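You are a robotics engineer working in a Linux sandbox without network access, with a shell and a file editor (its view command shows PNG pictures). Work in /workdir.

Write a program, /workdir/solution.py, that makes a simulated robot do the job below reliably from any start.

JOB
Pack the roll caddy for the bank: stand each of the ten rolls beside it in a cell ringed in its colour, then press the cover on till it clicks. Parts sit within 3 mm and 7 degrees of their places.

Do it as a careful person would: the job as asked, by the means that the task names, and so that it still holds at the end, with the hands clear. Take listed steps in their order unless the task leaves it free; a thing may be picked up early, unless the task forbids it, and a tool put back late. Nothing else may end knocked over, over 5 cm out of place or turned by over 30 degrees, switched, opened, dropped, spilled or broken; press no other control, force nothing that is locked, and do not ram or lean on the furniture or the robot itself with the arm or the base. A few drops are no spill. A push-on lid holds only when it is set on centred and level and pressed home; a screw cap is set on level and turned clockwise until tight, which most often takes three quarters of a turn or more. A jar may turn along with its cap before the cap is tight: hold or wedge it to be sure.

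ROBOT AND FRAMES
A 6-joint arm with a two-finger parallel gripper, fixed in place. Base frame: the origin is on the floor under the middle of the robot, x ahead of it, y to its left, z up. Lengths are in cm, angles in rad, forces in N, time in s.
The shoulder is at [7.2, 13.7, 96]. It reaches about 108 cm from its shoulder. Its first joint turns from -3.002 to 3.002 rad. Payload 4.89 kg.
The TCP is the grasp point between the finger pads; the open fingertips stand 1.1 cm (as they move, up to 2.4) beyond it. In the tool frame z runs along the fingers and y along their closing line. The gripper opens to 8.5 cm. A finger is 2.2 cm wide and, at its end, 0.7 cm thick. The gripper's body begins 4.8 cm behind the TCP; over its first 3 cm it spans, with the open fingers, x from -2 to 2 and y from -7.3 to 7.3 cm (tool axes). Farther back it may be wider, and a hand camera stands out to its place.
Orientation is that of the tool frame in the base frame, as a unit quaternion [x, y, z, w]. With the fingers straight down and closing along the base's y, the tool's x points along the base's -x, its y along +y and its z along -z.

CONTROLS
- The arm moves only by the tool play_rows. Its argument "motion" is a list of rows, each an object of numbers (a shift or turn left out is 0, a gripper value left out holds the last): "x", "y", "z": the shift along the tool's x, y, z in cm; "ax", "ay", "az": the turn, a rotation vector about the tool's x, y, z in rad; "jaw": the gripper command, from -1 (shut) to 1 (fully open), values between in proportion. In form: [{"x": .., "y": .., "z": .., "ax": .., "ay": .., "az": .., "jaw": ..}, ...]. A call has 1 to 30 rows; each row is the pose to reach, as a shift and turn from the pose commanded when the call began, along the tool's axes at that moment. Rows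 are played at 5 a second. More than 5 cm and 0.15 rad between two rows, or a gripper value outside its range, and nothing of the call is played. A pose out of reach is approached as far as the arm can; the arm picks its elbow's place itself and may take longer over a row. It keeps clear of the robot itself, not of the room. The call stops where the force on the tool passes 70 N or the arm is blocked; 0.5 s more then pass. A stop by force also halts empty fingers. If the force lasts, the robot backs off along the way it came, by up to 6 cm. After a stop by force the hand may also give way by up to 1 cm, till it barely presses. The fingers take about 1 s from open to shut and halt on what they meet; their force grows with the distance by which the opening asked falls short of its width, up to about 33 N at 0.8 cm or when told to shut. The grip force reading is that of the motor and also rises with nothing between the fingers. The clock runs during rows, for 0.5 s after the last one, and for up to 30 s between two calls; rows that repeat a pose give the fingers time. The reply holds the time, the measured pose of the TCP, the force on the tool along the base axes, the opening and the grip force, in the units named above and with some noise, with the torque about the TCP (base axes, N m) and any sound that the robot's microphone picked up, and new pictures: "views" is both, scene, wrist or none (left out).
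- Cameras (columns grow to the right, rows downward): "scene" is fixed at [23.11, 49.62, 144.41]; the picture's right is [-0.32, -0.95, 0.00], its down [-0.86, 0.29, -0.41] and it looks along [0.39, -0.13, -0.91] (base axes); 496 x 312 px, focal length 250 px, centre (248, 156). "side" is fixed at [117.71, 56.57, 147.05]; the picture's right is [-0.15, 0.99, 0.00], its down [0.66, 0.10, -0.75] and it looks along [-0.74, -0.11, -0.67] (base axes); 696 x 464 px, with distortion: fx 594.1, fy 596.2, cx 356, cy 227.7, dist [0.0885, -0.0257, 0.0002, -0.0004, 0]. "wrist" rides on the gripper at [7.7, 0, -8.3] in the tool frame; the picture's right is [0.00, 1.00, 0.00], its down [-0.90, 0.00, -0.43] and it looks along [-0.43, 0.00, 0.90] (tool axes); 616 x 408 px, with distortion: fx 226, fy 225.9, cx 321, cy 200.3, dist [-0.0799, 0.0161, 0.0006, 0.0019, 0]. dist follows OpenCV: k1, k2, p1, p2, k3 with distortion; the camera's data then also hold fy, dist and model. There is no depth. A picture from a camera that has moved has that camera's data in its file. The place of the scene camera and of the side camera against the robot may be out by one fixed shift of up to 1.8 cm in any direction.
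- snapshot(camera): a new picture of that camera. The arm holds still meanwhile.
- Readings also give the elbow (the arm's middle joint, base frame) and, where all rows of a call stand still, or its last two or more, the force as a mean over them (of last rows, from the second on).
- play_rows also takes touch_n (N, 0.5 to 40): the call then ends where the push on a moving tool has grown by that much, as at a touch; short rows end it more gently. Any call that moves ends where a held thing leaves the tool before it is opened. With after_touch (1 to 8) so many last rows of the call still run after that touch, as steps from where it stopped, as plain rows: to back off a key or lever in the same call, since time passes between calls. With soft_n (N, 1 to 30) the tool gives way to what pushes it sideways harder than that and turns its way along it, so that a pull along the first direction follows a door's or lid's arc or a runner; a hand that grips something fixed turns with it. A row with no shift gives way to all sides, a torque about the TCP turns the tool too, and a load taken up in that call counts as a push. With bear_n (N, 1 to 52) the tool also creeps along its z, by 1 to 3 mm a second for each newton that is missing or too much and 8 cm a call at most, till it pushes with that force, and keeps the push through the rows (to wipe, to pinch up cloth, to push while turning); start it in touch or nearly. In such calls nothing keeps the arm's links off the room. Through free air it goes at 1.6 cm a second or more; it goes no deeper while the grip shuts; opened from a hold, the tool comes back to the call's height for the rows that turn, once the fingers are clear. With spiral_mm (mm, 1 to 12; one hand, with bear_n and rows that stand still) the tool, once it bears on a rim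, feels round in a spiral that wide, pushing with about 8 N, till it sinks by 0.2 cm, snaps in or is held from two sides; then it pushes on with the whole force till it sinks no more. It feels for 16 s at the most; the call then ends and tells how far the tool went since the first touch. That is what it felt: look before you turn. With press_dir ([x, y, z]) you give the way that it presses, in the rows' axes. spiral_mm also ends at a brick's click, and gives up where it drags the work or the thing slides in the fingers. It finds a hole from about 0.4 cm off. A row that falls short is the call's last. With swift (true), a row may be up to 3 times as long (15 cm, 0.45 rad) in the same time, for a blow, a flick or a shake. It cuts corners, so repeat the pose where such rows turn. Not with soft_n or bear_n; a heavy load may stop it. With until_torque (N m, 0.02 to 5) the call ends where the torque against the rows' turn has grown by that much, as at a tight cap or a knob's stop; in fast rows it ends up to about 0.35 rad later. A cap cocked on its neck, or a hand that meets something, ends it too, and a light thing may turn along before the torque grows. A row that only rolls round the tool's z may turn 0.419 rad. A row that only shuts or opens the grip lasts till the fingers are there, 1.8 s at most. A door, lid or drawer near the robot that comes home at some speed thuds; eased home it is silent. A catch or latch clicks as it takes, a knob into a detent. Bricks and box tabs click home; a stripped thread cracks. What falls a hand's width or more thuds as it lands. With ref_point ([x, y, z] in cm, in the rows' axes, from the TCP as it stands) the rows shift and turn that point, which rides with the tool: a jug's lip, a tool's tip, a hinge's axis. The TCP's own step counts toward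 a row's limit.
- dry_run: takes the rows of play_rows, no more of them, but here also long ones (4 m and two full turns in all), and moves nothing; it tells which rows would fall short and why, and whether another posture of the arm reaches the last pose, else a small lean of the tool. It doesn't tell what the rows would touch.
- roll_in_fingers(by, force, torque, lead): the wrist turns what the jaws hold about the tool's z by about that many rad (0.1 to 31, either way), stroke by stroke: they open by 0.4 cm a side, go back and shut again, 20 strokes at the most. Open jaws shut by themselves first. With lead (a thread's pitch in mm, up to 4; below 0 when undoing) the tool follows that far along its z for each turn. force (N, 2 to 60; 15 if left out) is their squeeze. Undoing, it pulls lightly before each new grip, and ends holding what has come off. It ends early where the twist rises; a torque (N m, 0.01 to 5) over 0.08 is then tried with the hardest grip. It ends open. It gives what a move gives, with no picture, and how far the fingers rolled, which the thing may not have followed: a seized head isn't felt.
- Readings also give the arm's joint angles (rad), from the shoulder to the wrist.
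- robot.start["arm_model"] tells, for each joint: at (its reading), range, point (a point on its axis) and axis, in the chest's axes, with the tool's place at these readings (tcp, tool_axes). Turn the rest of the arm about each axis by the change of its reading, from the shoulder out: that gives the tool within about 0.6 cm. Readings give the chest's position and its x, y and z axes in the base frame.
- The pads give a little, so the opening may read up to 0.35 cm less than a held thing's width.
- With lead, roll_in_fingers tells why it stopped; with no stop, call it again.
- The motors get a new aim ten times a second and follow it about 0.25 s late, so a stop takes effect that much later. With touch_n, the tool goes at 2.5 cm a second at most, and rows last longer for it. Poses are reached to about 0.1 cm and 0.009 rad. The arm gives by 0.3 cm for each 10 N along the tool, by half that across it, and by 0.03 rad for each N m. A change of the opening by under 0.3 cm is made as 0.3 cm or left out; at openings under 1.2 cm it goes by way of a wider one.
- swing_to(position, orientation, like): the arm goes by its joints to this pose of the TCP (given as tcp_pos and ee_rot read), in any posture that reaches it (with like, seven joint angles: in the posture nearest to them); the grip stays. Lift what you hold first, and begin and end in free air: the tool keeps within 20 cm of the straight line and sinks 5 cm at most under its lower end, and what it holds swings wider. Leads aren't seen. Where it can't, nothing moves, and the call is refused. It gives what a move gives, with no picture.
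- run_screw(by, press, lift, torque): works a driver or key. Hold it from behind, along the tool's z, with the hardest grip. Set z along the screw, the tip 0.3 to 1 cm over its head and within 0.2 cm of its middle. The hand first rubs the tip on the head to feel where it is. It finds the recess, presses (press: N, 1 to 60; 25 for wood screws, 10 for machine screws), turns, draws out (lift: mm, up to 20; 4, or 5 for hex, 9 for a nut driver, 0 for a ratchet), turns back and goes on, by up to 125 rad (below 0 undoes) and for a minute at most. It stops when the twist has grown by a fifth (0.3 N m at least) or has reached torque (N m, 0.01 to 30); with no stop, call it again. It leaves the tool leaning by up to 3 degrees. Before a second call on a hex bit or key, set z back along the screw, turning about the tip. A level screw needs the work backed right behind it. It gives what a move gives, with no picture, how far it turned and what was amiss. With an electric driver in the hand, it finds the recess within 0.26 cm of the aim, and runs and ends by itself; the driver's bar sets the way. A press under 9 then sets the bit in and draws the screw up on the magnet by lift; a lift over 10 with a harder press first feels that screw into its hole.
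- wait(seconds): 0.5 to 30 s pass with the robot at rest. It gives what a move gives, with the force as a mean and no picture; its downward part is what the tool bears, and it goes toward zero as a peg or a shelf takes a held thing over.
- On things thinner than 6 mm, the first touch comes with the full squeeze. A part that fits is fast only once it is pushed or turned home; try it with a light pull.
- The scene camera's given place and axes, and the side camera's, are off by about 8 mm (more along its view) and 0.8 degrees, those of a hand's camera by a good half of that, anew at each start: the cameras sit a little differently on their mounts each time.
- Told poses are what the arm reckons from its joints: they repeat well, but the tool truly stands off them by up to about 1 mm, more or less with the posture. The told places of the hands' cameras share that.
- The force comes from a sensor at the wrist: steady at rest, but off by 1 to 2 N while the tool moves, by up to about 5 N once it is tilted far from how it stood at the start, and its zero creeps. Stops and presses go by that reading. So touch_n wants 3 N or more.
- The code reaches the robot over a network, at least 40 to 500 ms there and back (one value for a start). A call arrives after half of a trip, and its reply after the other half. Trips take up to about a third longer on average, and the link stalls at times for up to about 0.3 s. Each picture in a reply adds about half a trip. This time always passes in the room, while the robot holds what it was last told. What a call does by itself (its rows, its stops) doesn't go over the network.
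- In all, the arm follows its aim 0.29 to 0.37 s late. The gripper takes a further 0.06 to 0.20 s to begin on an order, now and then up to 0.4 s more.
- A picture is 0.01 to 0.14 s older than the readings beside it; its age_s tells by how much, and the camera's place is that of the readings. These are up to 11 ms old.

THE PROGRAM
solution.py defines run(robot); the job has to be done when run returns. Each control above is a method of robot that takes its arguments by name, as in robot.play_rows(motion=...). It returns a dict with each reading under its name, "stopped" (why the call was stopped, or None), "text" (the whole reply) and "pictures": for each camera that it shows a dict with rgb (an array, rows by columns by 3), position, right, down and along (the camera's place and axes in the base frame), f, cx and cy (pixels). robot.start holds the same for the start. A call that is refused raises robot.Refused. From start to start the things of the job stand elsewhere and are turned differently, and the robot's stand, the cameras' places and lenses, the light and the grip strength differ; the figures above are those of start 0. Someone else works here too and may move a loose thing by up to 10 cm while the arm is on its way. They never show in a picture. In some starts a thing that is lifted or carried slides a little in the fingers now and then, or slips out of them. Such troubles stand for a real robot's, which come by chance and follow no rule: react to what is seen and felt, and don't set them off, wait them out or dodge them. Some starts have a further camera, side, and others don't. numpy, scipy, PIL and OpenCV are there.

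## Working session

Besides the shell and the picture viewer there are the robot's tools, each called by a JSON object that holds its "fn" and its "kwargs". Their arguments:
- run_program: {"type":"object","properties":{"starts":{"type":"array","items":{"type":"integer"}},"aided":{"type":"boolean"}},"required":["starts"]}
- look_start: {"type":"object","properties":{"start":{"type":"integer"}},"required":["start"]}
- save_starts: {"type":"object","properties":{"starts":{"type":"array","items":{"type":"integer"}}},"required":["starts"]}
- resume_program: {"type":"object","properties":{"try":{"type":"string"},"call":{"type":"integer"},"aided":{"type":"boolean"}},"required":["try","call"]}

Start 0 reads:
clock: 0.0
tcp_pos: [55.24, 9.26, 101.26]
ee_rot: [-0.001, 1.0, 0.0, 0.0]
contact_force: [0.0, 0.0, 0.0]
ft_torque: [0.0, 0.0, 0.0]
opening: 8.51
grasp_force: 0.1
joint angles: [-0.086, 0.031, 0.0, 1.878, 1.909, 1.571, -0.087]
elbow: [7.4, 0.6, 138.51]
chest position: [-0.0, -0.0, 95.99]
chest axes: [[1.0, 0.0004, 0.0], [-0.0004, 1.0, 0.0], [0.0, 0.0, 1.0]]
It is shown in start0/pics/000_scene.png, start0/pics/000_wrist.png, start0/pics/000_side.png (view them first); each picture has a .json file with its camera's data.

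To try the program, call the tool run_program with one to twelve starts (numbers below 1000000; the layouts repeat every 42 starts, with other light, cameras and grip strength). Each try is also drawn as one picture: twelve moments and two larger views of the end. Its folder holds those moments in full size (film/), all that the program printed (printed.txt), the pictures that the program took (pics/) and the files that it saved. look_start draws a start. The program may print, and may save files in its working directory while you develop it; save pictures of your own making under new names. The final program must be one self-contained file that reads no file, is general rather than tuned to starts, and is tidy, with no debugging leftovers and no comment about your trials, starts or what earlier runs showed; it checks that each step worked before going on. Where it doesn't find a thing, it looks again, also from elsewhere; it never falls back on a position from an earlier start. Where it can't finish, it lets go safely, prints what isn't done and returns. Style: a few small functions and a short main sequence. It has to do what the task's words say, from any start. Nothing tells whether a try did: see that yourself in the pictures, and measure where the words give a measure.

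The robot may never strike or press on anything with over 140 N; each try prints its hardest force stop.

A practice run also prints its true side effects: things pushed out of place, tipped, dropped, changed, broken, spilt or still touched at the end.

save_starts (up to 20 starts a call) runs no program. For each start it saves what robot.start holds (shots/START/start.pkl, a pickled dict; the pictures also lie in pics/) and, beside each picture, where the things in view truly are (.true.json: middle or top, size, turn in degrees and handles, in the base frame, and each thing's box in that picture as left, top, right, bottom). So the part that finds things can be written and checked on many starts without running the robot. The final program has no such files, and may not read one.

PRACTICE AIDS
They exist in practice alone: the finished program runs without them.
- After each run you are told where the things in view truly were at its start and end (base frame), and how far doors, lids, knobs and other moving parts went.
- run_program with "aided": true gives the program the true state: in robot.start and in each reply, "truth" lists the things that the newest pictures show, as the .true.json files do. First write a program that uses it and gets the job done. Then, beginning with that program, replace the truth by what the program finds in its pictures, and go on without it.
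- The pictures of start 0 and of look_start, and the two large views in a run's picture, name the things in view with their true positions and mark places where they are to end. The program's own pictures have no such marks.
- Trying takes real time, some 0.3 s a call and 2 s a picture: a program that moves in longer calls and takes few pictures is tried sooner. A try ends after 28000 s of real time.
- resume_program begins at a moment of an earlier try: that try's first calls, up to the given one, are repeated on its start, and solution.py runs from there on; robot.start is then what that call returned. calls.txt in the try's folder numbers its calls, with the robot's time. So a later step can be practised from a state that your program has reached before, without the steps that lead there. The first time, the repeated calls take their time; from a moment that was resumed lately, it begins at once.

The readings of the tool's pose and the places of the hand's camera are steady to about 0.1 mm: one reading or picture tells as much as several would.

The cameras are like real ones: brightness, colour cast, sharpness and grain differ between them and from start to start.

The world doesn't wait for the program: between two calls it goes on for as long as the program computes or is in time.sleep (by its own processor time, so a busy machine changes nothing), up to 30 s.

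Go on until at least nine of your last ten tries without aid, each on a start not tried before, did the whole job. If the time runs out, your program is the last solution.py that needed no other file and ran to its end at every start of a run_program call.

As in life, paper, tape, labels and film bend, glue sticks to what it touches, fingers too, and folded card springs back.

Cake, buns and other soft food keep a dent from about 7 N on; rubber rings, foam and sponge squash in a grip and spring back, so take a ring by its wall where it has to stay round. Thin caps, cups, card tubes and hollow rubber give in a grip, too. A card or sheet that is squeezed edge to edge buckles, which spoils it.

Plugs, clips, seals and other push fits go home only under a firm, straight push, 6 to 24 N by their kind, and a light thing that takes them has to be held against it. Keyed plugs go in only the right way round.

```bash
cd /workdir; ls -laR . | head -50; cat start0/pics/*.json; nproc; free -g; python3 -c "import cv2, scipy, numpy; print(cv2.__version__, scipy.__version__, numpy.__version__)"
```

```text
.:
total 16
drwxr-xr-x  4 agent agent 4096 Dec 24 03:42 .
drwxr-xr-x 22 root  root  4096 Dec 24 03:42 ..
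drwxr-xr-x  2 agent agent 4096 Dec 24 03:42 pics
drwxr-xr-x  3 agent agent 4096 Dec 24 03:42 start0

./pics:
total 8
drwxr-xr-x 2 agent agent 4096 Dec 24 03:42 .
drwxr-xr-x 4 agent agent 4096 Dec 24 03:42 ..

./start0:
total 12
drwxr-xr-x 3 agent agent 4096 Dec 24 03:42 .
drwxr-xr-x 4 agent agent 4096 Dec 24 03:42 ..
drwxr-xr-x 2 agent agent 4096 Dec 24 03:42 pics

./start0/pics:
total 1116
drwxr-xr-x 2 agent agent   4096 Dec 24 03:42 .
drwxr-xr-x 3 agent agent   4096 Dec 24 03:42 ..
-rw-r--r-- 1 agent agent    196 Jan  1  1970 000_scene.json
-rw-r--r-- 1 agent agent 275448 Jan  1  1970 000_scene.png
-rw-r--r-- 1 agent agent    273 Jan  1  1970 000_side.json
-rw-r--r-- 1 agent agent 444857 Jan  1  1970 000_side.png
-rw-r--r-- 1 agent agent    271 Jan  1  1970 000_wrist.json
-rw-r--r-- 1 agent agent 394644 Jan  1  1970 000_wrist.png
{"position": [23.11, 49.62, 144.41], "right": [-0.3167, -0.9485, 0.0], "down": [-0.8633, 0.2882, -0.4144], "along": [0.393, -0.1312, -0.9101], "f": 249.7, "cx": 248.0, "cy": 156.0, "age_s": 0.082}{"position": [117.71, 56.57, 147.05], "right": [-0.149, 0.9888, 0.0], "down": [0.6585, 0.0992, -0.746], "along": [-0.7377, -0.1112, -0.666], "f": 594.1, "cx": 356.0, "cy": 227.7, "fy": 596.2, "dist": [0.0885, -0.0257, 0.0002, -0.0004, 0], "model": "radial", "age_s": 0.076}{"position": [47.57, 9.27, 109.52], "right": [-0.001, 1.0, -0.0014], "down": [0.9023, 0.0015, 0.4311], "along": [0.4311, -0.0008, -0.9023], "f": 226.0, "cx": 321.0, "cy": 200.3, "fy": 225.9, "dist": [-0.0799, 0.0161, 0.0006, 0.0019, 0], "model": "radial", "age_s": 0.075}2
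               total        used        free      shared  buff/cache   available
Mem:               3           0           3           0           0           3
Swap:              0           0           0
4.12.0 1.16.1 2.3.5
```

View /workdir/start0/pics/000_scene.png

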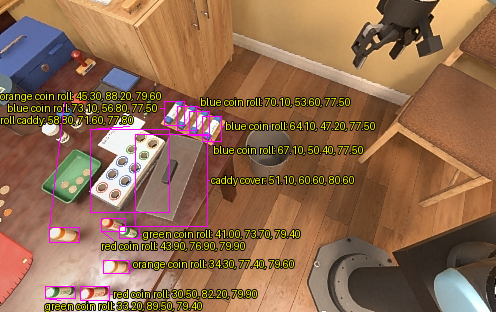

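View /workdir/start0/pics/000_wrist.png

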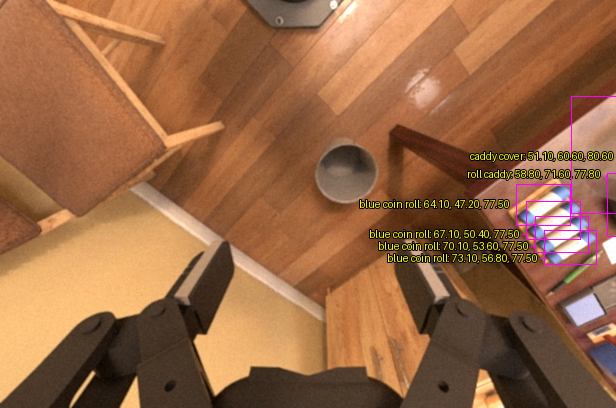

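View /workdir/start0/pics/000_side.png

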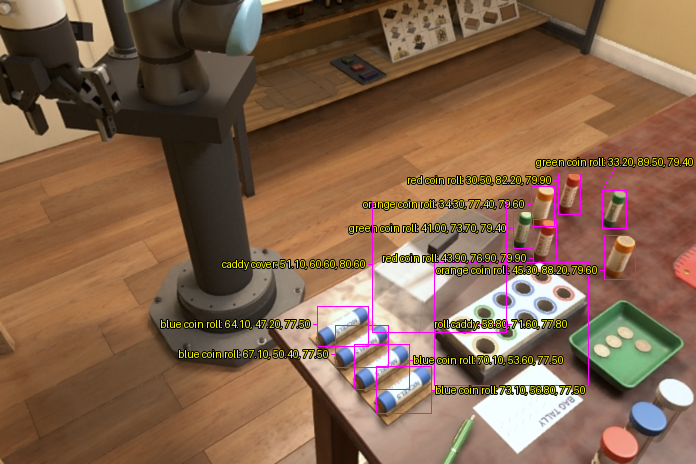

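{"fn": "save_starts", "kwargs": {"starts": [0,1,2,3,4,5,6,7,8,9,10,11,12,13,14,15,16,17,18,19]}}

```text
shots/0: start.pkl, pics/000_scene.true.json, pics/000_wrist.true.json, pics/000_side.true.json
shots/1: start.pkl, pics/000_scene.true.json, pics/000_wrist.true.json, pics/000_side.true.json
shots/2: start.pkl, pics/000_scene.true.json, pics/000_wrist.true.json, pics/000_side.true.json
shots/3: start.pkl, pics/000_scene.true.json, pics/000_wrist.true.json, pics/000_side.true.json
shots/4: start.pkl, pics/000_scene.true.json, pics/000_wrist.true.json, pics/000_side.true.json
shots/5: start.pkl, pics/000_scene.true.json, pics/000_wrist.true.json, pics/000_side.true.json
shots/6: start.pkl, pics/000_scene.true.json, pics/000_wrist.true.json, pics/000_side.true.json
shots/7: start.pkl, pics/000_scene.true.json, pics/000_wrist.true.json, pics/000_side.true.json
shots/8: start.pkl, pics/000_scene.true.json, pics/000_wrist.true.json, pics/000_side.true.json
shots/9: start.pkl, pics/000_scene.true.json, pics/000_wrist.true.json, pics/000_side.true.json
shots/10: start.pkl, pics/000_scene.true.json, pics/000_wrist.true.json, pics/000_side.true.json
shots/11: start.pkl, pics/000_scene.true.json, pics/000_wrist.true.json, pics/000_side.true.json
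shots/12: start.pkl, pics/000_scene.true.json, pics/000_wrist.true.json, pics/000_side.true.json
shots/13: start.pkl, pics/000_scene.true.json, pics/000_wrist.true.json, pics/000_side.true.json
shots/14: start.pkl, pics/000_scene.true.json, pics/000_wrist.true.json, pics/000_side.true.json
shots/15: start.pkl, pics/000_scene.true.json, pics/000_wrist.true.json, pics/000_side.true.json
shots/16: start.pkl, pics/000_scene.true.json, pics/000_wrist.true.json, pics/000_side.true.json
shots/17: start.pkl, pics/000_scene.true.json, pics/000_wrist.true.json, pics/000_side.true.json
shots/18: start.pkl, pics/000_scene.true.json, pics/000_wrist.true.json, pics/000_side.true.json
shots/19: start.pkl, pics/000_scene.true.json, pics/000_wrist.true.json, pics/000_side.true.json
```

{"fn": "look_start", "kwargs": {"start": 1}}

```text
clock: 0.0
tcp_pos: [27.92, 51.26, 102.12]
ee_rot: [-0.001, 1.0, 0.0, 0.001]
contact_force: [0.0, 0.0, 0.0]
ft_torque: [0.0, 0.0, 0.0]
opening: 8.51
grasp_force: 0.1
joint angles: [0.923, 0.157, 0.0, 1.716, 1.873, 1.571, 0.923]
elbow: [9.5, 5.81, 138.0]
chest position: [0.01, -0.0, 96.02]
chest axes: [[1.0, 0.0004, 0.0], [-0.0004, 1.0, 0.0], [0.0, 0.0, 1.0]]
pictures: runs/002_start1/pics/000_scene.png, runs/002_start1/pics/000_wrist.png, runs/002_start1/pics/000_side.png
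```

{"fn": "save_starts", "kwargs": {"starts": [20,21,22,23,24,25,26,27,28,29,30,31,32,33,34,35,36,37,38,39]}}

```text
shots/20: start.pkl, pics/000_scene.true.json, pics/000_wrist.true.json, pics/000_side.true.json
shots/21: start.pkl, pics/000_scene.true.json, pics/000_wrist.true.json, pics/000_side.true.json
shots/22: start.pkl, pics/000_scene.true.json, pics/000_wrist.true.json, pics/000_side.true.json
shots/23: start.pkl, pics/000_scene.true.json, pics/000_wrist.true.json, pics/000_side.true.json
shots/24: start.pkl, pics/000_scene.true.json, pics/000_wrist.true.json, pics/000_side.true.json
shots/25: start.pkl, pics/000_scene.true.json, pics/000_wrist.true.json, pics/000_side.true.json
shots/26: start.pkl, pics/000_scene.true.json, pics/000_wrist.true.json, pics/000_side.true.json
shots/27: start.pkl, pics/000_scene.true.json, pics/000_wrist.true.json, pics/000_side.true.json
shots/28: start.pkl, pics/000_scene.true.json, pics/000_wrist.true.json, pics/000_side.true.json
shots/29: start.pkl, pics/000_scene.true.json, pics/000_wrist.true.json, pics/000_side.true.json
shots/30: start.pkl, pics/000_scene.true.json, pics/000_wrist.true.json, pics/000_side.true.json
shots/31: start.pkl, pics/000_scene.true.json, pics/000_wrist.true.json, pics/000_side.true.json
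shots/32: start.pkl, pics/000_scene.true.json, pics/000_wrist.true.json, pics/000_side.true.json
shots/33: start.pkl, pics/000_scene.true.json, pics/000_wrist.true.json, pics/000_side.true.json
shots/34: start.pkl, pics/000_scene.true.json, pics/000_wrist.true.json, pics/000_side.true.json
shots/35: start.pkl, pics/000_scene.true.json, pics/000_wrist.true.json, pics/000_side.true.json
shots/36: start.pkl, pics/000_scene.true.json, pics/000_wrist.true.json, pics/000_side.true.json
shots/37: start.pkl, pics/000_scene.true.json, pics/000_wrist.true.json, pics/000_side.true.json
shots/38: start.pkl, pics/000_scene.true.json, pics/000_wrist.true.json, pics/000_side.true.json
shots/39: start.pkl, pics/000_scene.true.json, pics/000_wrist.true.json, pics/000_side.true.json
```

```bash
cd /workdir; ls -R shots/0 runs; cat shots/0/pics/000_side.true.json; echo; python3 -c "
import pickle
s=pickle.load(open('shots/0/start.pkl','rb'))
for k,v in s.items():
    if k=='pictures':
        for c,p in v.items(): print(c,{a:(b if a!='rgb' else b.shape) for a,b in p.items()})
    else: print(k,repr(v))
"
```

```text
runs:
002_start1

runs/002_start1:
pics

runs/002_start1/pics:
000_scene.json
000_scene.png
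000_side.json
000_side.png
000_wrist.json
000_wrist.png

shots/0:
pics
start.pkl

shots/0/pics:
000_scene.json
000_scene.png
000_scene.true.json
000_side.json
000_side.png
000_side.true.json
000_wrist.json
000_wrist.png
000_wrist.true.json
{"time_s": 0.0, "things": [{"name": "roll caddy", "centre": [58.8, 71.6, 77.8], "size": [21.8, 9.6, 3.6], "yaw": -45.0, "tilt": 0, "foot_top_z": [76.0, 79.6], "box": [434, 262, 588, 385]}, {"name": "red coin roll", "centre": [30.5, 82.2, 79.9], "size": [2.0, 2.0, 7.8], "yaw": -82.0, "tilt": 0, "foot_top_z": [76.0, 83.8], "box": [558, 173, 580, 214]}, {"name": "red coin roll", "centre": [43.9, 76.9, 79.9], "size": [2.0, 2.0, 7.8], "yaw": 7.0, "tilt": 0, "foot_top_z": [76.0, 83.8], "box": [533, 219, 556, 262]}, {"name": "blue coin roll", "centre": [73.1, 56.8, 77.5], "size": [2.2, 2.2, 8.0], "yaw": -133.0, "tilt": 90, "foot_top_z": [76.4, 78.6], "box": [376, 366, 431, 413]}, {"name": "blue coin roll", "centre": [70.1, 53.6, 77.5], "size": [2.2, 2.2, 8.0], "yaw": -133.0, "tilt": 90, "foot_top_z": [76.4, 78.6], "box": [354, 344, 409, 389]}, {"name": "blue coin roll", "centre": [67.1, 50.4, 77.5], "size": [2.2, 2.2, 8.0], "yaw": -133.0, "tilt": 90, "foot_top_z": [76.4, 78.6], "box": [335, 325, 388, 367]}, {"name": "blue coin roll", "centre": [64.1, 47.2, 77.5], "size": [2.2, 2.2, 8.0], "yaw": -133.0, "tilt": 90, "foot_top_z": [76.4, 78.6], "box": [317, 306, 368, 346]}, {"name": "green coin roll", "centre": [33.2, 89.5, 79.4], "size": [1.9, 1.9, 6.9], "yaw": 108.0, "tilt": 0, "foot_top_z": [76.0, 82.9], "box": [602, 190, 626, 228]}, {"name": "green coin roll", "centre": [41.0, 73.7, 79.4], "size": [1.9, 1.9, 6.9], "yaw": -82.0, "tilt": 0, "foot_top_z": [76.0, 82.9], "box": [513, 211, 533, 248]}, {"name": "orange coin roll", "centre": [34.3,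 77.4, 79.6], "size": [2.5, 2.5, 7.2], "yaw": 64.0, "tilt": 0, "foot_top_z": [76.0, 83.2], "box": [531, 186, 554, 226]}, {"name": "orange coin roll", "centre": [45.3, 88.2, 79.6], "size": [2.5, 2.5, 7.2], "yaw": -129.0, "tilt": 0, "foot_top_z": [76.0, 83.2], "box": [604, 235, 635, 279]}, {"name": "caddy cover", "centre": [51.1, 60.6, 80.6], "size": [21.6, 9.4, 9.2], "yaw": -34.0, "tilt": 0, "foot_top_z": [76.0, 85.2], "box": [372, 201, 506, 332]}]}
stopped None
text 'clock: 0.0\ntcp_pos: [55.24, 9.26, 101.26]\nee_rot: [-0.001, 1.0, 0.0, 0.0]\ncontact_force: [0.0, 0.0, 0.0]\nft_torque: [0.0, 0.0, 0.0]\nopening: 8.51\ngrasp_force: 0.1\njoint angles: [-0.086, 0.031, 0.0, 1.878, 1.909, 1.571, -0.087]\nelbow: [7.4, 0.6, 138.51]\nchest position: [-0.0, -0.0, 95.99]\nchest axes: [[1.0, 0.0004, 0.0], [-0.0004, 1.0, 0.0], [0.0, 0.0, 1.0]]'
clock 0.0
tcp_pos [55.24, 9.26, 101.26]
ee_rot [-0.001, 1.0, 0.0, 0.0]
contact_force [0.0, 0.0, 0.0]
ft_torque [0.0, 0.0, 0.0]
opening 8.51
grasp_force 0.1
joint angles [-0.086, 0.031, 0.0, 1.878, 1.909, 1.571, -0.087]
elbow [7.4, 0.6, 138.51]
chest position [-0.0, -0.0, 95.99]
chest axes [[1.0, 0.0004, 0.0], [-0.0004, 1.0, 0.0], [0.0, 0.0, 1.0]]
scene {'position': array([ 23.11,  49.62, 144.41]), 'right': array([-0.3167, -0.9485,  0.    ]), 'down': array([-0.8633,  0.2882, -0.4144]), 'along': array([ 0.393 , -0.1312, -0.9101]), 'f': 249.7, 'cx': 248.0, 'cy': 156.0, 'age_s': 0.082, 'rgb': (312, 496, 3)}
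wrist {'position': array([ 47.57,   9.27, 109.52]), 'right': array([-0.001 ,  1.    , -0.0014]), 'down': array([0.9023, 0.0015, 0.4311]), 'along': array([ 4.311e-01, -8.000e-04, -9.023e-01]), 'f': 226.0, 'cx': 321.0, 'cy': 200.3, 'fy': 225.9, 'dist': array([-0.0799,  0.0161,  0.0006,  0.0019,  0.    ]), 'model': 'radial', 'age_s': 0.075, 'rgb': (408, 616, 3)}
side {'position': array([117.71,  56.57, 147.05]), 'right': array([-0.149 ,  0.9888,  0.    ]), 'down': array([ 0.6585,  0.0992, -0.746 ]), 'along': array([-0.7377, -0.1112, -0.666 ]), 'f': 594.1, 'cx': 356.0, 'cy': 227.7, 'fy': 596.2, 'dist': array([ 0.0885, -0.0257,  0.0002, -0.0004,  0.    ]), 'model': 'radial', 'age_s': 0.076, 'rgb': (464, 696, 3)}
arm_model {'at': [-0.08517, 0.03089, 0.0, 1.8785, 1.90956, 1.57097, -0.08639], 'range': [[-2.96706, 2.96706], [-1.65806, 1.95477], [0.0, 0.0], [0.03491, 2.86234], [-1.15192, 4.76475], [-2.96706, 2.96706], [-3.05433, 3.05433]], 'point': [[6.0, 0.0, 0.0], [7.18, 13.75, 0.0], [7.18, 13.75, 0.0], [7.36, 0.59, 42.48], [44.2, -2.56, 29.46], [45.29, 10.09, 29.46], [55.25, 9.24, 19.46]], 'axis': [[0.0, 0.0, 1.0], [0.0851, 0.9964, 0.0], [0.0, 0.0, 0.0], [0.0851, 0.9964, 0.0], [-0.0851, -0.9964, 0.0], [-0.9964, 0.0851, -0.0002], [0.0002, -0.0003, -1.0]], 'slides': [False, False, False, False, False, False, False], 'tcp': [55.25, 9.23, 5.26], 'tool_axes': [[-1.0, -0.0012, -0.0002], [-0.0012, 1.0, -0.0003], [0.0002, -0.0003, -1.0]]}
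```

View /workdir/runs/002_start1/pics/000_wrist.png

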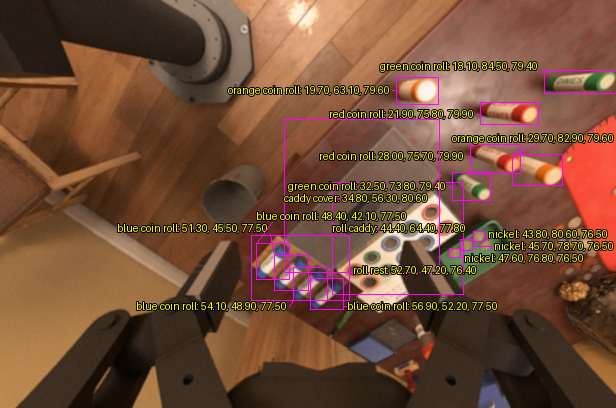

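View /workdir/runs/002_start1/pics/000_side.png

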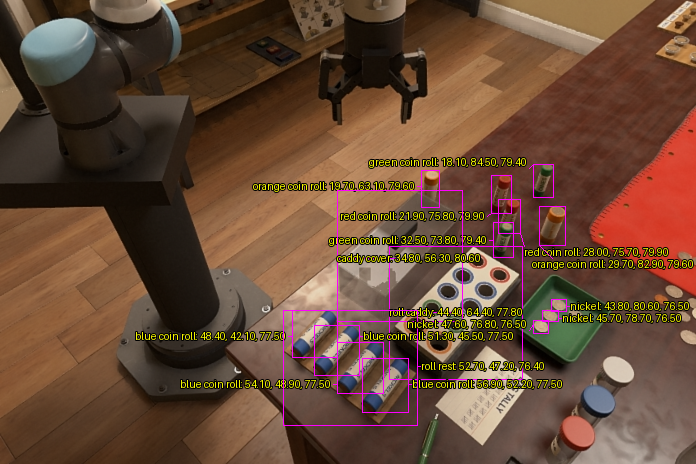

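{"fn": "save_starts", "kwargs": {"starts": [40,41,42,43,44,45,84,85]}}

```text
shots/40: start.pkl, pics/000_scene.true.json, pics/000_wrist.true.json, pics/000_side.true.json
shots/41: start.pkl, pics/000_scene.true.json, pics/000_wrist.true.json, pics/000_side.true.json
shots/42: start.pkl, pics/000_scene.true.json, pics/000_wrist.true.json, pics/000_side.true.json
shots/43: start.pkl, pics/000_scene.true.json, pics/000_wrist.true.json, pics/000_side.true.json
shots/44: start.pkl, pics/000_scene.true.json, pics/000_wrist.true.json, pics/000_side.true.json
shots/45: start.pkl, pics/000_scene.true.json, pics/000_wrist.true.json, pics/000_side.true.json
shots/84: start.pkl, pics/000_scene.true.json, pics/000_wrist.true.json, pics/000_side.true.json
shots/85: start.pkl, pics/000_scene.true.json, pics/000_wrist.true.json, pics/000_side.true.json
```

```bash
cd /workdir; mkdir -p dev; cat > dev/tab.py <<'E'
import pickle,json,glob,os,numpy as np
def truth(s):
    T={}
    for f in sorted(glob.glob(f'shots/{s}/pics/*.true.json')):
        for t in json.load(open(f))['things']:
            T[(t['name'],tuple(t['centre']))]=t
    return list(T.values())
if __name__=='__main__':
  for s in sorted(int(d) for d in os.listdir('shots')):
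    st=pickle.load(open(f'shots/{s}/start.pkl','rb'))
    T=truth(s)
    g=lambda n:[t for t in T if t['name']==n]
    c=g('roll caddy');v=g('caddy cover')
    ly=[t['name'][0] for t in T if 'coin roll' in t['name'] and t['tilt']>45]
    sd=[t['name'][0] for t in T if 'coin roll' in t['name'] and t['tilt']<45]
    print(s,list(st['pictures']),st['tcp_pos'],'cad',[(t['centre'],t['yaw'],t['size']) for t in c],'cov',[(t['centre'],t['yaw'],t['size']) for t in v],''.join(ly),''.join(sd), set(t['name'] for t in T if 'coin roll' not in t['name'] and 'caddy' not in t['name']))
E
python3 dev/tab.py
```

```text
0 ['scene', 'wrist', 'side'] [55.24, 9.26, 101.26] cad [([58.8, 71.6, 77.8], -45.0, [21.8, 9.6, 3.6])] cov [([51.1, 60.6, 80.6], -34.0, [21.6, 9.4, 9.2])] bbbb rrggoo set()
1 ['scene', 'wrist', 'side'] [27.92, 51.26, 102.12] cad [([44.4, 64.4, 77.8], -44.0, [21.8, 9.6, 3.6])] cov [([34.8, 56.3, 80.6], -41.0, [21.6, 9.4, 9.2])] bbbb rrggoo {'roll rest', 'nickel'}
2 ['scene', 'wrist', 'side'] [55.37, 8.46, 104.5] cad [([62.2, 66.8, 77.8], -45.0, [21.8, 9.6, 3.6])] cov [([52.0, 56.6, 80.6], -47.0, [21.6, 9.4, 9.2])] bbbb rrggoo set()
3 ['scene', 'wrist', 'side'] [53.23, 18.75, 107.43] cad [([60.2, 68.8, 77.8], -41.0, [21.8, 9.6, 3.6])] cov [([53.3, 57.8, 80.6], -44.0, [21.6, 9.4, 9.2])] bbbb rrggoo set()
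4 ['scene', 'wrist', 'side'] [26.39, 49.94, 109.45] cad [([51.8, 71.6, 77.8], -45.0, [21.8, 9.6, 3.6])] cov [([43.2, 62.7, 80.6], -41.0, [21.6, 9.4, 9.2])] bbbb rrggoo set()
5 ['scene', 'wrist', 'side'] [14.8, 56.46, 110.11] cad [([61.0, 61.6, 77.8], -44.0, [21.8, 9.6, 3.6])] cov [([53.0, 49.2, 80.6], -49.0, [21.6, 9.4, 9.2])] bbbb rrggoo set()
6 ['scene', 'wrist', 'side'] [30.43, 56.53, 104.97] cad [([59.2, 49.6, 77.8], -45.0, [21.8, 9.6, 3.6])] cov [([50.0, 38.6, 80.6], -46.0, [21.6, 9.4, 9.2])] bbbb rrggoo {'coin tray', 'nickel'}
7 ['scene', 'wrist', 'side'] [27.05, 51.95, 104.1] cad [([55.3, 52.5, 77.8], -46.0, [21.8, 9.6, 3.6])] cov [([44.5, 44.7, 80.6], -46.0, [21.6, 9.4, 9.2])] bbbb rrggoo {'coin tray', 'nickel'}
8 ['scene', 'wrist', 'side'] [52.07, 28.14, 104.72] cad [([58.7, 62.4, 77.8], 133.0, [21.8, 9.6, 3.6])] cov [([47.3, 55.0, 80.6], -50.0, [21.6, 9.4, 9.2])] bbbb rrggoo {'roll rest'}
9 ['scene', 'wrist', 'side'] [11.6, 42.28, 108.59] cad [([69.4, 61.0, 77.8], -45.0, [21.8, 9.6, 3.6])] cov [([60.1, 50.6, 80.6], 130.0, [21.6, 9.4, 9.2])] bbbb rrggoo set()
10 ['scene', 'wrist', 'side'] [20.32, 52.42, 108.34] cad [([51.8, 57.4, 77.8], -45.0, [21.8, 9.6, 3.6])] cov [([41.8, 48.0, 80.6], -34.0, [21.6, 9.4, 9.2])] bbbb rrggoo set()
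11 ['scene', 'wrist', 'side'] [25.12, 40.22, 101.17] cad [([55.3, 75.1, 77.8], -45.0, [21.8, 9.6, 3.6])] cov [([44.4, 64.1, 80.6], -44.0, [21.6, 9.4, 9.2])] bbbb rrggoo set()
12 ['scene', 'wrist', 'side'] [7.8, 52.29, 109.22] cad [([56.1, 57.8, 77.8], 138.0, [21.8, 9.6, 3.6])] cov [([45.8, 48.6, 80.6], -45.0, [21.6, 9.4, 9.2])] bbbb rrggoo set()
13 ['scene', 'wrist', 'side'] [38.61, 51.74, 104.65] cad [([62.6, 66.7, 77.8], -44.0, [21.8, 9.6, 3.6])] cov [([53.4, 58.6, 80.6], -41.0, [21.6, 9.4, 9.2])] bbbb rrggoo {'roll rest'}
14 ['scene', 'wrist', 'side'] [0.22, 46.29, 103.98] cad [([54.9, 59.2, 77.8], -43.0, [21.8, 9.6, 3.6])] cov [([46.7, 48.5, 80.6], -47.0, [21.6, 9.4, 9.2])] bbbb rrggoo set()
15 ['scene', 'wrist', 'side'] [48.28, 34.76, 108.68] cad [([65.9, 64.5, 77.8], -45.0, [21.8, 9.6, 3.6])] cov [([56.7, 55.3, 80.6], -45.0, [21.6, 9.4, 9.2])] bbbb rrggoo {'roll rest'}
16 ['scene', 'wrist', 'side'] [26.09, 37.31, 104.47] cad [([58.6, 64.6, 77.8], -46.0, [21.8, 9.6, 3.6])] cov [([46.7, 55.8, 80.6], -43.0, [21.6, 9.4, 9.2])] bbbb rrggoo set()
17 ['scene', 'wrist', 'side'] [55.92, 4.3, 101.93] cad [([65.9, 64.5, 77.8], -45.0, [21.8, 9.6, 3.6])] cov [([57.4, 55.9, 80.6], -45.0, [21.6, 9.4, 9.2])] bbbb rrggoo set()
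18 ['scene', 'wrist', 'side'] [-4.84, 47.14, 106.66] cad [([53.3, 75.6, 77.8], -44.0, [21.8, 9.6, 3.6])] cov [([44.5, 67.1, 80.6], -50.0, [21.6, 9.4, 9.2])] bbbb rrggoo set()
19 ['scene', 'wrist', 'side'] [-2.9, 63.31, 105.35] cad [([50.7, 64.2, 77.8], -47.0, [21.8, 9.6, 3.6])] cov [([42.7, 53.9, 80.6], -49.0, [21.6, 9.4, 9.2])] bbbb rrggoo set()
20 ['scene', 'wrist', 'side'] [29.37, 57.44, 100.85] cad [([65.7, 63.2, 77.8], -46.0, [21.8, 9.6, 3.6])] cov [([55.3, 54.9, 80.6], -52.0, [21.6, 9.4, 9.2])] bbbb rrggoo set()
21 ['scene', 'wrist', 'side'] [28.07, 35.24, 110.06] cad [([55.3, 68.0, 77.8], -45.0, [21.8, 9.6, 3.6])] cov [([47.8, 58.4, 80.6], -46.0, [21.6, 9.4, 9.2])] bbbb rrggoo set()
22 ['scene', 'wrist', 'side'] [56.05, -0.83, 103.08] cad [([60.0, 55.4, 77.8], -47.0, [21.8, 9.6, 3.6])] cov [([46.2, 49.2, 80.6], -40.0, [21.6, 9.4, 9.2])] bbbb rrggoo set()
23 ['scene', 'wrist', 'side'] [42.21, 23.19, 102.94] cad [([51.2, 70.8, 77.8], -47.0, [21.8, 9.6, 3.6])] cov [([41.6, 62.9, 80.6], -45.0, [21.6, 9.4, 9.2])] bbbb rrggoo {'roll rest'}
24 ['scene', 'wrist', 'side'] [18.03, 43.46, 111.12] cad [([54.7, 53.4, 77.8], -41.0, [21.8, 9.6, 3.6])] cov [([44.2, 45.3, 80.6], -46.0, [21.6, 9.4, 9.2])] bbbb rrggoo set()
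25 ['scene', 'wrist', 'side'] [26.85, 50.35, 101.15] cad [([63.7, 58.9, 77.8], -48.0, [21.8, 9.6, 3.6])] cov [([52.6, 50.4, 80.6], -45.0, [21.6, 9.4, 9.2])] bbbb rrggoo set()
26 ['scene', 'wrist', 'side'] [36.94, 34.46, 108.91] cad [([47.5, 67.5, 77.8], -49.0, [21.8, 9.6, 3.6])] cov [([36.9, 59.1, 80.6], -43.0, [21.6, 9.4, 9.2])] bbbb rrggoo {'roll rest'}
27 ['scene', 'wrist', 'side'] [21.25, 57.52, 105.34] cad [([48.2, 61.0, 77.8], -45.0, [21.8, 9.6, 3.6])] cov [([39.0, 51.8, 80.6], -45.0, [21.6, 9.4, 9.2])] bbbb rrggoo {'coin tray', 'nickel'}
28 ['scene', 'wrist', 'side'] [37.84, 24.55, 103.81] cad [([58.8, 50.3, 77.8], -45.0, [21.8, 9.6, 3.6])] cov [([48.8, 41.3, 80.6], -43.0, [21.6, 9.4, 9.2])] bbbb rrggoo {'roll rest'}
29 ['scene', 'wrist', 'side'] [54.3, 14.04, 105.14] cad [([61.8, 53.2, 77.8], -43.0, [21.8, 9.6, 3.6])] cov [([51.6, 45.9, 80.6], -45.0, [21.6, 9.4, 9.2])] bbbb rrggoo {'roll rest'}
30 ['scene', 'wrist', 'side'] [9.95, 45.48, 107.24] cad [([47.3, 67.3, 77.8], -45.0, [21.8, 9.6, 3.6])] cov [([35.7, 58.1, 80.6], -44.0, [21.6, 9.4, 9.2])] bbbb rrggoo set()
31 ['scene', 'wrist', 'side'] [51.99, 16.17, 107.24] cad [([51.3, 71.3, 77.8], -47.0, [21.8, 9.6, 3.6])] cov [([44.1, 61.9, 80.6], -45.0, [21.6, 9.4, 9.2])] bbbb rrggoo set()
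32 ['scene', 'wrist', 'side'] [23.52, 56.7, 102.81] cad [([62.4, 53.9, 77.8], -45.0, [21.8, 9.6, 3.6])] cov [([55.4, 41.5, 80.6], 137.0, [21.6, 9.4, 9.2])] bbbb rrggoo set()
33 ['scene', 'wrist', 'side'] [31.29, 42.22, 110.85] cad [([47.5, 66.7, 77.8], -48.0, [21.8, 9.6, 3.6])] cov [([39.0, 58.8, 80.6], -45.0, [21.6, 9.4, 9.2])] bbbb rrggoo {'roll rest'}
34 ['scene', 'wrist', 'side'] [15.09, 52.67, 109.3] cad [([47.3, 66.8, 77.8], -45.0, [21.8, 9.6, 3.6])] cov [([37.8, 58.4, 80.6], -42.0, [21.6, 9.4, 9.2])] bbbb rrggoo set()
35 ['scene', 'wrist', 'side'] [57.99, 1.65, 107.7] cad [([50.2, 56.5, 77.8], -45.0, [21.8, 9.6, 3.6])] cov [([42.5, 45.3, 80.6], -44.0, [21.6, 9.4, 9.2])] bbbb rrggoo set()
36 ['scene', 'wrist', 'side'] [29.24, 51.83, 105.25] cad [([55.6, 73.0, 77.8], -41.0, [21.8, 9.6, 3.6])] cov [([45.7, 64.8, 80.6], -43.0, [21.6, 9.4, 9.2])] bbbb rrggoo set()
37 ['scene', 'wrist', 'side'] [26.74, 41.62, 104.28] cad [([58.3, 61.0, 77.8], -49.0, [21.8, 9.6, 3.6])] cov [([48.8, 53.6, 80.6], -45.0, [21.6, 9.4, 9.2])] bbbb rrggoo set()
38 ['scene', 'wrist', 'side'] [28.0, 52.58, 105.93] cad [([51.7, 57.4, 77.8], -45.0, [21.8, 9.6, 3.6])] cov [([41.2, 47.0, 80.6], -41.0, [21.6, 9.4, 9.2])] bbbb rrggoo {'coin tray', 'nickel'}
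39 ['scene', 'wrist', 'side'] [16.01, 52.23, 107.1] cad [([48.2, 61.0, 77.8], -45.0, [21.8, 9.6, 3.6])] cov [([39.4, 50.3, 80.6], -40.0, [21.6, 9.4, 9.2])] bbbb rrggoo set()
40 ['scene', 'wrist', 'side'] [2.98, 51.64, 109.74] cad [([53.7, 61.3, 77.8], -50.0, [21.8, 9.6, 3.6])] cov [([44.9, 51.5, 80.6], -48.0, [21.6, 9.4, 9.2])] bbbb rrggoo set()
41 ['scene', 'wrist', 'side'] [42.3, 40.21, 106.85] cad [([69.0, 59.2, 77.8], -45.0, [21.8, 9.6, 3.6])] cov [([58.9, 51.0, 80.6], -41.0, [21.6, 9.4, 9.2])] bbbb rrggoo set()
42 ['scene', 'wrist', 'side'] [51.54, 22.68, 107.7] cad [([58.8, 71.6, 77.8], -45.0, [21.8, 9.6, 3.6])] cov [([51.1, 60.5, 80.6], -34.0, [21.6, 9.4, 9.2])] bbbb rrggoo set()
43 ['scene', 'wrist', 'side'] [54.54, 12.89, 105.47] cad [([44.4, 64.4, 77.8], -44.0, [21.8, 9.6, 3.6])] cov [([34.8, 56.3, 80.6], -41.0, [21.6, 9.4, 9.2])] bbbb rrggoo set()
44 ['scene', 'wrist', 'side'] [53.32, 17.19, 104.37] cad [([62.2, 66.8, 77.8], -45.0, [21.8, 9.6, 3.6])] cov [([52.0, 56.5, 80.6], -47.0, [21.6, 9.4, 9.2])] bbbb rrggoo {'roll rest'}
45 ['scene', 'wrist', 'side'] [20.83, 47.32, 103.88] cad [([60.2, 68.8, 77.8], -41.0, [21.8, 9.6, 3.6])] cov [([53.3, 57.8, 80.6], -44.0, [21.6, 9.4, 9.2])] bbbb rrggoo set()
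84 ['scene', 'wrist', 'side'] [49.4, 36.75, 108.14] cad [([58.8, 71.6, 77.8], -45.0, [21.8, 9.6, 3.6])] cov [([51.1, 60.5, 80.6], -34.0, [21.6, 9.4, 9.2])] bbbb rrggoo {'roll rest'}
85 ['scene', 'wrist', 'side'] [35.18, 26.39, 111.13] cad [([44.5, 64.4, 77.8], -44.0, [21.8, 9.6, 3.6])] cov [([34.8, 56.3, 80.6], -41.0, [21.6, 9.4, 9.2])] bbbb rrggoo {'roll rest'}
```

```bash
cd /workdir; cat > dev/mont.py <<'E'
import sys,cv2,numpy as np
def mont(files,out,cols=3,scale=1.0):
    ims=[cv2.imread(f) if isinstance(f,str) else f for f in files]
    h=max(i.shape[0] for i in ims);w=max(i.shape[1] for i in ims)
    rows=(len(ims)+cols-1)//cols
    M=np.zeros((rows*h,cols*w,3),np.uint8)
    for k,i in enumerate(ims):
        M[k//cols*h:k//cols*h+i.shape[0],k%cols*w:k%cols*w+i.shape[1]]=i
    if scale!=1: M=cv2.resize(M,None,fx=scale,fy=scale,interpolation=cv2.INTER_CUBIC if scale>1 else cv2.INTER_AREA)
    cv2.imwrite(out,M)
if __name__=='__main__':
    mont(sys.argv[4:],sys.argv[1],int(sys.argv[2]),float(sys.argv[3]))
E
python3 dev/mont.py /tmp/a.png 3 0.9 shots/{2,5,6,8,9,12}/pics/000_side.png
python3 dev/mont.py /tmp/b.png 3 1 shots/{2,5,6,8,9,12,13,14,15}/pics/000_scene.png
python3 - <<'E'
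import pickle,os,sys,numpy as np
sys.path.insert(0,'dev')
from tab import truth
for s in range(0,46):
    st=pickle.load(open(f'shots/{s}/start.pkl','rb'))
    p=st['pictures']
    if s<14: print(s,[(k,v['rgb'].shape[:2],v['f'],v['position'].tolist(),v.get('dist') is not None) for k,v in p.items()], st['chest position'],st['arm_model']['point'][1])
E
```

```text
0 [('scene', (312, 496), 249.7, [23.11, 49.62, 144.41], False), ('wrist', (408, 616), 226.0, [47.57, 9.27, 109.52], True), ('side', (464, 696), 594.1, [117.71, 56.57, 147.05], True)] [-0.0, -0.0, 95.99] [7.18, 13.75, 0.0]
1 [('scene', (312, 496), 237.5, [39.47, 50.35, 128.22], False), ('wrist', (408, 616), 226.0, [20.22, 51.29, 110.37], True), ('side', (464, 696), 512.0, [88.24, 46.46, 145.88], True)] [0.01, -0.0, 96.02] [-5.01, 8.32, 0.0]
2 [('scene', (312, 496), 210.9, [7.33, 50.1, 145.37], False), ('wrist', (408, 616), 226.0, [47.68, 8.54, 112.77], True), ('side', (464, 696), 620.4, [111.04, 81.33, 147.89], True)] [0.0, -0.01, 96.0] [7.39, 13.73, 0.0]
3 [('scene', (312, 496), 178.0, [39.97, 64.0, 144.33], False), ('wrist', (408, 616), 226.0, [45.61, 18.73, 115.69], True), ('side', (464, 696), 497.4, [18.92, 114.81, 142.27], True)] [-0.01, 0.01, 96.0] [4.47, 13.72, 0.0]
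4 [('scene', (312, 496), 166.2, [6.46, 63.96, 128.79], False), ('wrist', (408, 616), 226.0, [18.67, 49.9, 117.71], True), ('side', (464, 696), 525.1, [85.82, 70.36, 157.45], True)] [0.01, -0.0, 96.02] [-5.09, 8.22, 0.0]
5 [('scene', (312, 496), 186.6, [40.31, -47.42, 129.82], False), ('wrist', (408, 616), 226.0, [7.16, 56.5, 118.34], True), ('side', (464, 696), 531.5, [42.71, 101.49, 155.04], True)] [-0.0, -0.01, 96.01] [-6.76, 5.26, 0.0]
6 [('scene', (312, 496), 253.5, [22.38, -62.43, 145.83], False), ('wrist', (408, 616), 226.0, [22.75, 56.54, 113.22], True), ('side', (464, 696), 517.5, [102.19, 4.29, 133.96], True)] [0.0, 0.01, 95.98] [-5.18, 8.09, 0.0]
7 [('scene', (312, 496), 213.6, [39.65, 65.08, 144.18], False), ('wrist', (408, 616), 226.0, [19.36, 51.91, 112.34], True), ('side', (464, 696), 550.6, [74.61, 12.99, 156.14], True)] [0.0, -0.0, 96.01] [-5.18, 8.09, 0.0]
8 [('scene', (312, 496), 178.4, [23.32, 49.42, 128.76], False), ('wrist', (408, 616), 226.0, [44.36, 28.11, 113.0], True), ('side', (464, 696), 528.7, [0.79, 86.76, 155.43], True)] [0.02, -0.03, 95.98] [1.95, 13.19, 0.0]
9 [('scene', (312, 496), 205.3, [22.56, 49.31, 144.3], False), ('wrist', (408, 616), 226.0, [3.93, 42.26, 116.82], True), ('side', (464, 696), 434.0, [119.11, 39.17, 143.88], True)] [0.0, -0.0, 96.01] [-6.42, 6.02, 0.0]
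10 [('scene', (312, 496), 167.3, [39.04, 63.85, 128.58], False), ('wrist', (408, 616), 226.0, [12.61, 52.43, 116.63], True), ('side', (464, 696), 512.6, [91.89, 54.9, 149.94], True)] [0.01, -0.01, 96.01] [-6.0, 6.81, 0.0]
11 [('scene', (312, 496), 236.6, [22.91, 50.44, 128.34], False), ('wrist', (408, 616), 226.0, [17.49, 40.25, 109.48], True), ('side', (464, 696), 555.6, [108.07, 57.21, 133.87], True)] [0.0, -0.0, 95.99] [-4.09, 9.42, 0.0]
12 [('scene', (312, 496), 207.5, [39.86, 64.65, 144.4], False), ('wrist', (408, 616), 226.0, [0.1, 52.32, 117.48], True), ('side', (464, 696), 538.0, [72.01, 0.57, 149.83], True)] [-0.02, -0.01, 96.01] [-7.21, 3.99, 0.0]
13 [('scene', (312, 496), 168.0, [39.89, 64.25, 128.26], False), ('wrist', (408, 616), 226.0, [30.88, 51.74, 112.91], True), ('side', (464, 696), 495.7, [107.37, 32.32, 139.01], True)] [0.01, -0.01, 96.01] [-3.78, 9.73, 0.0]
```

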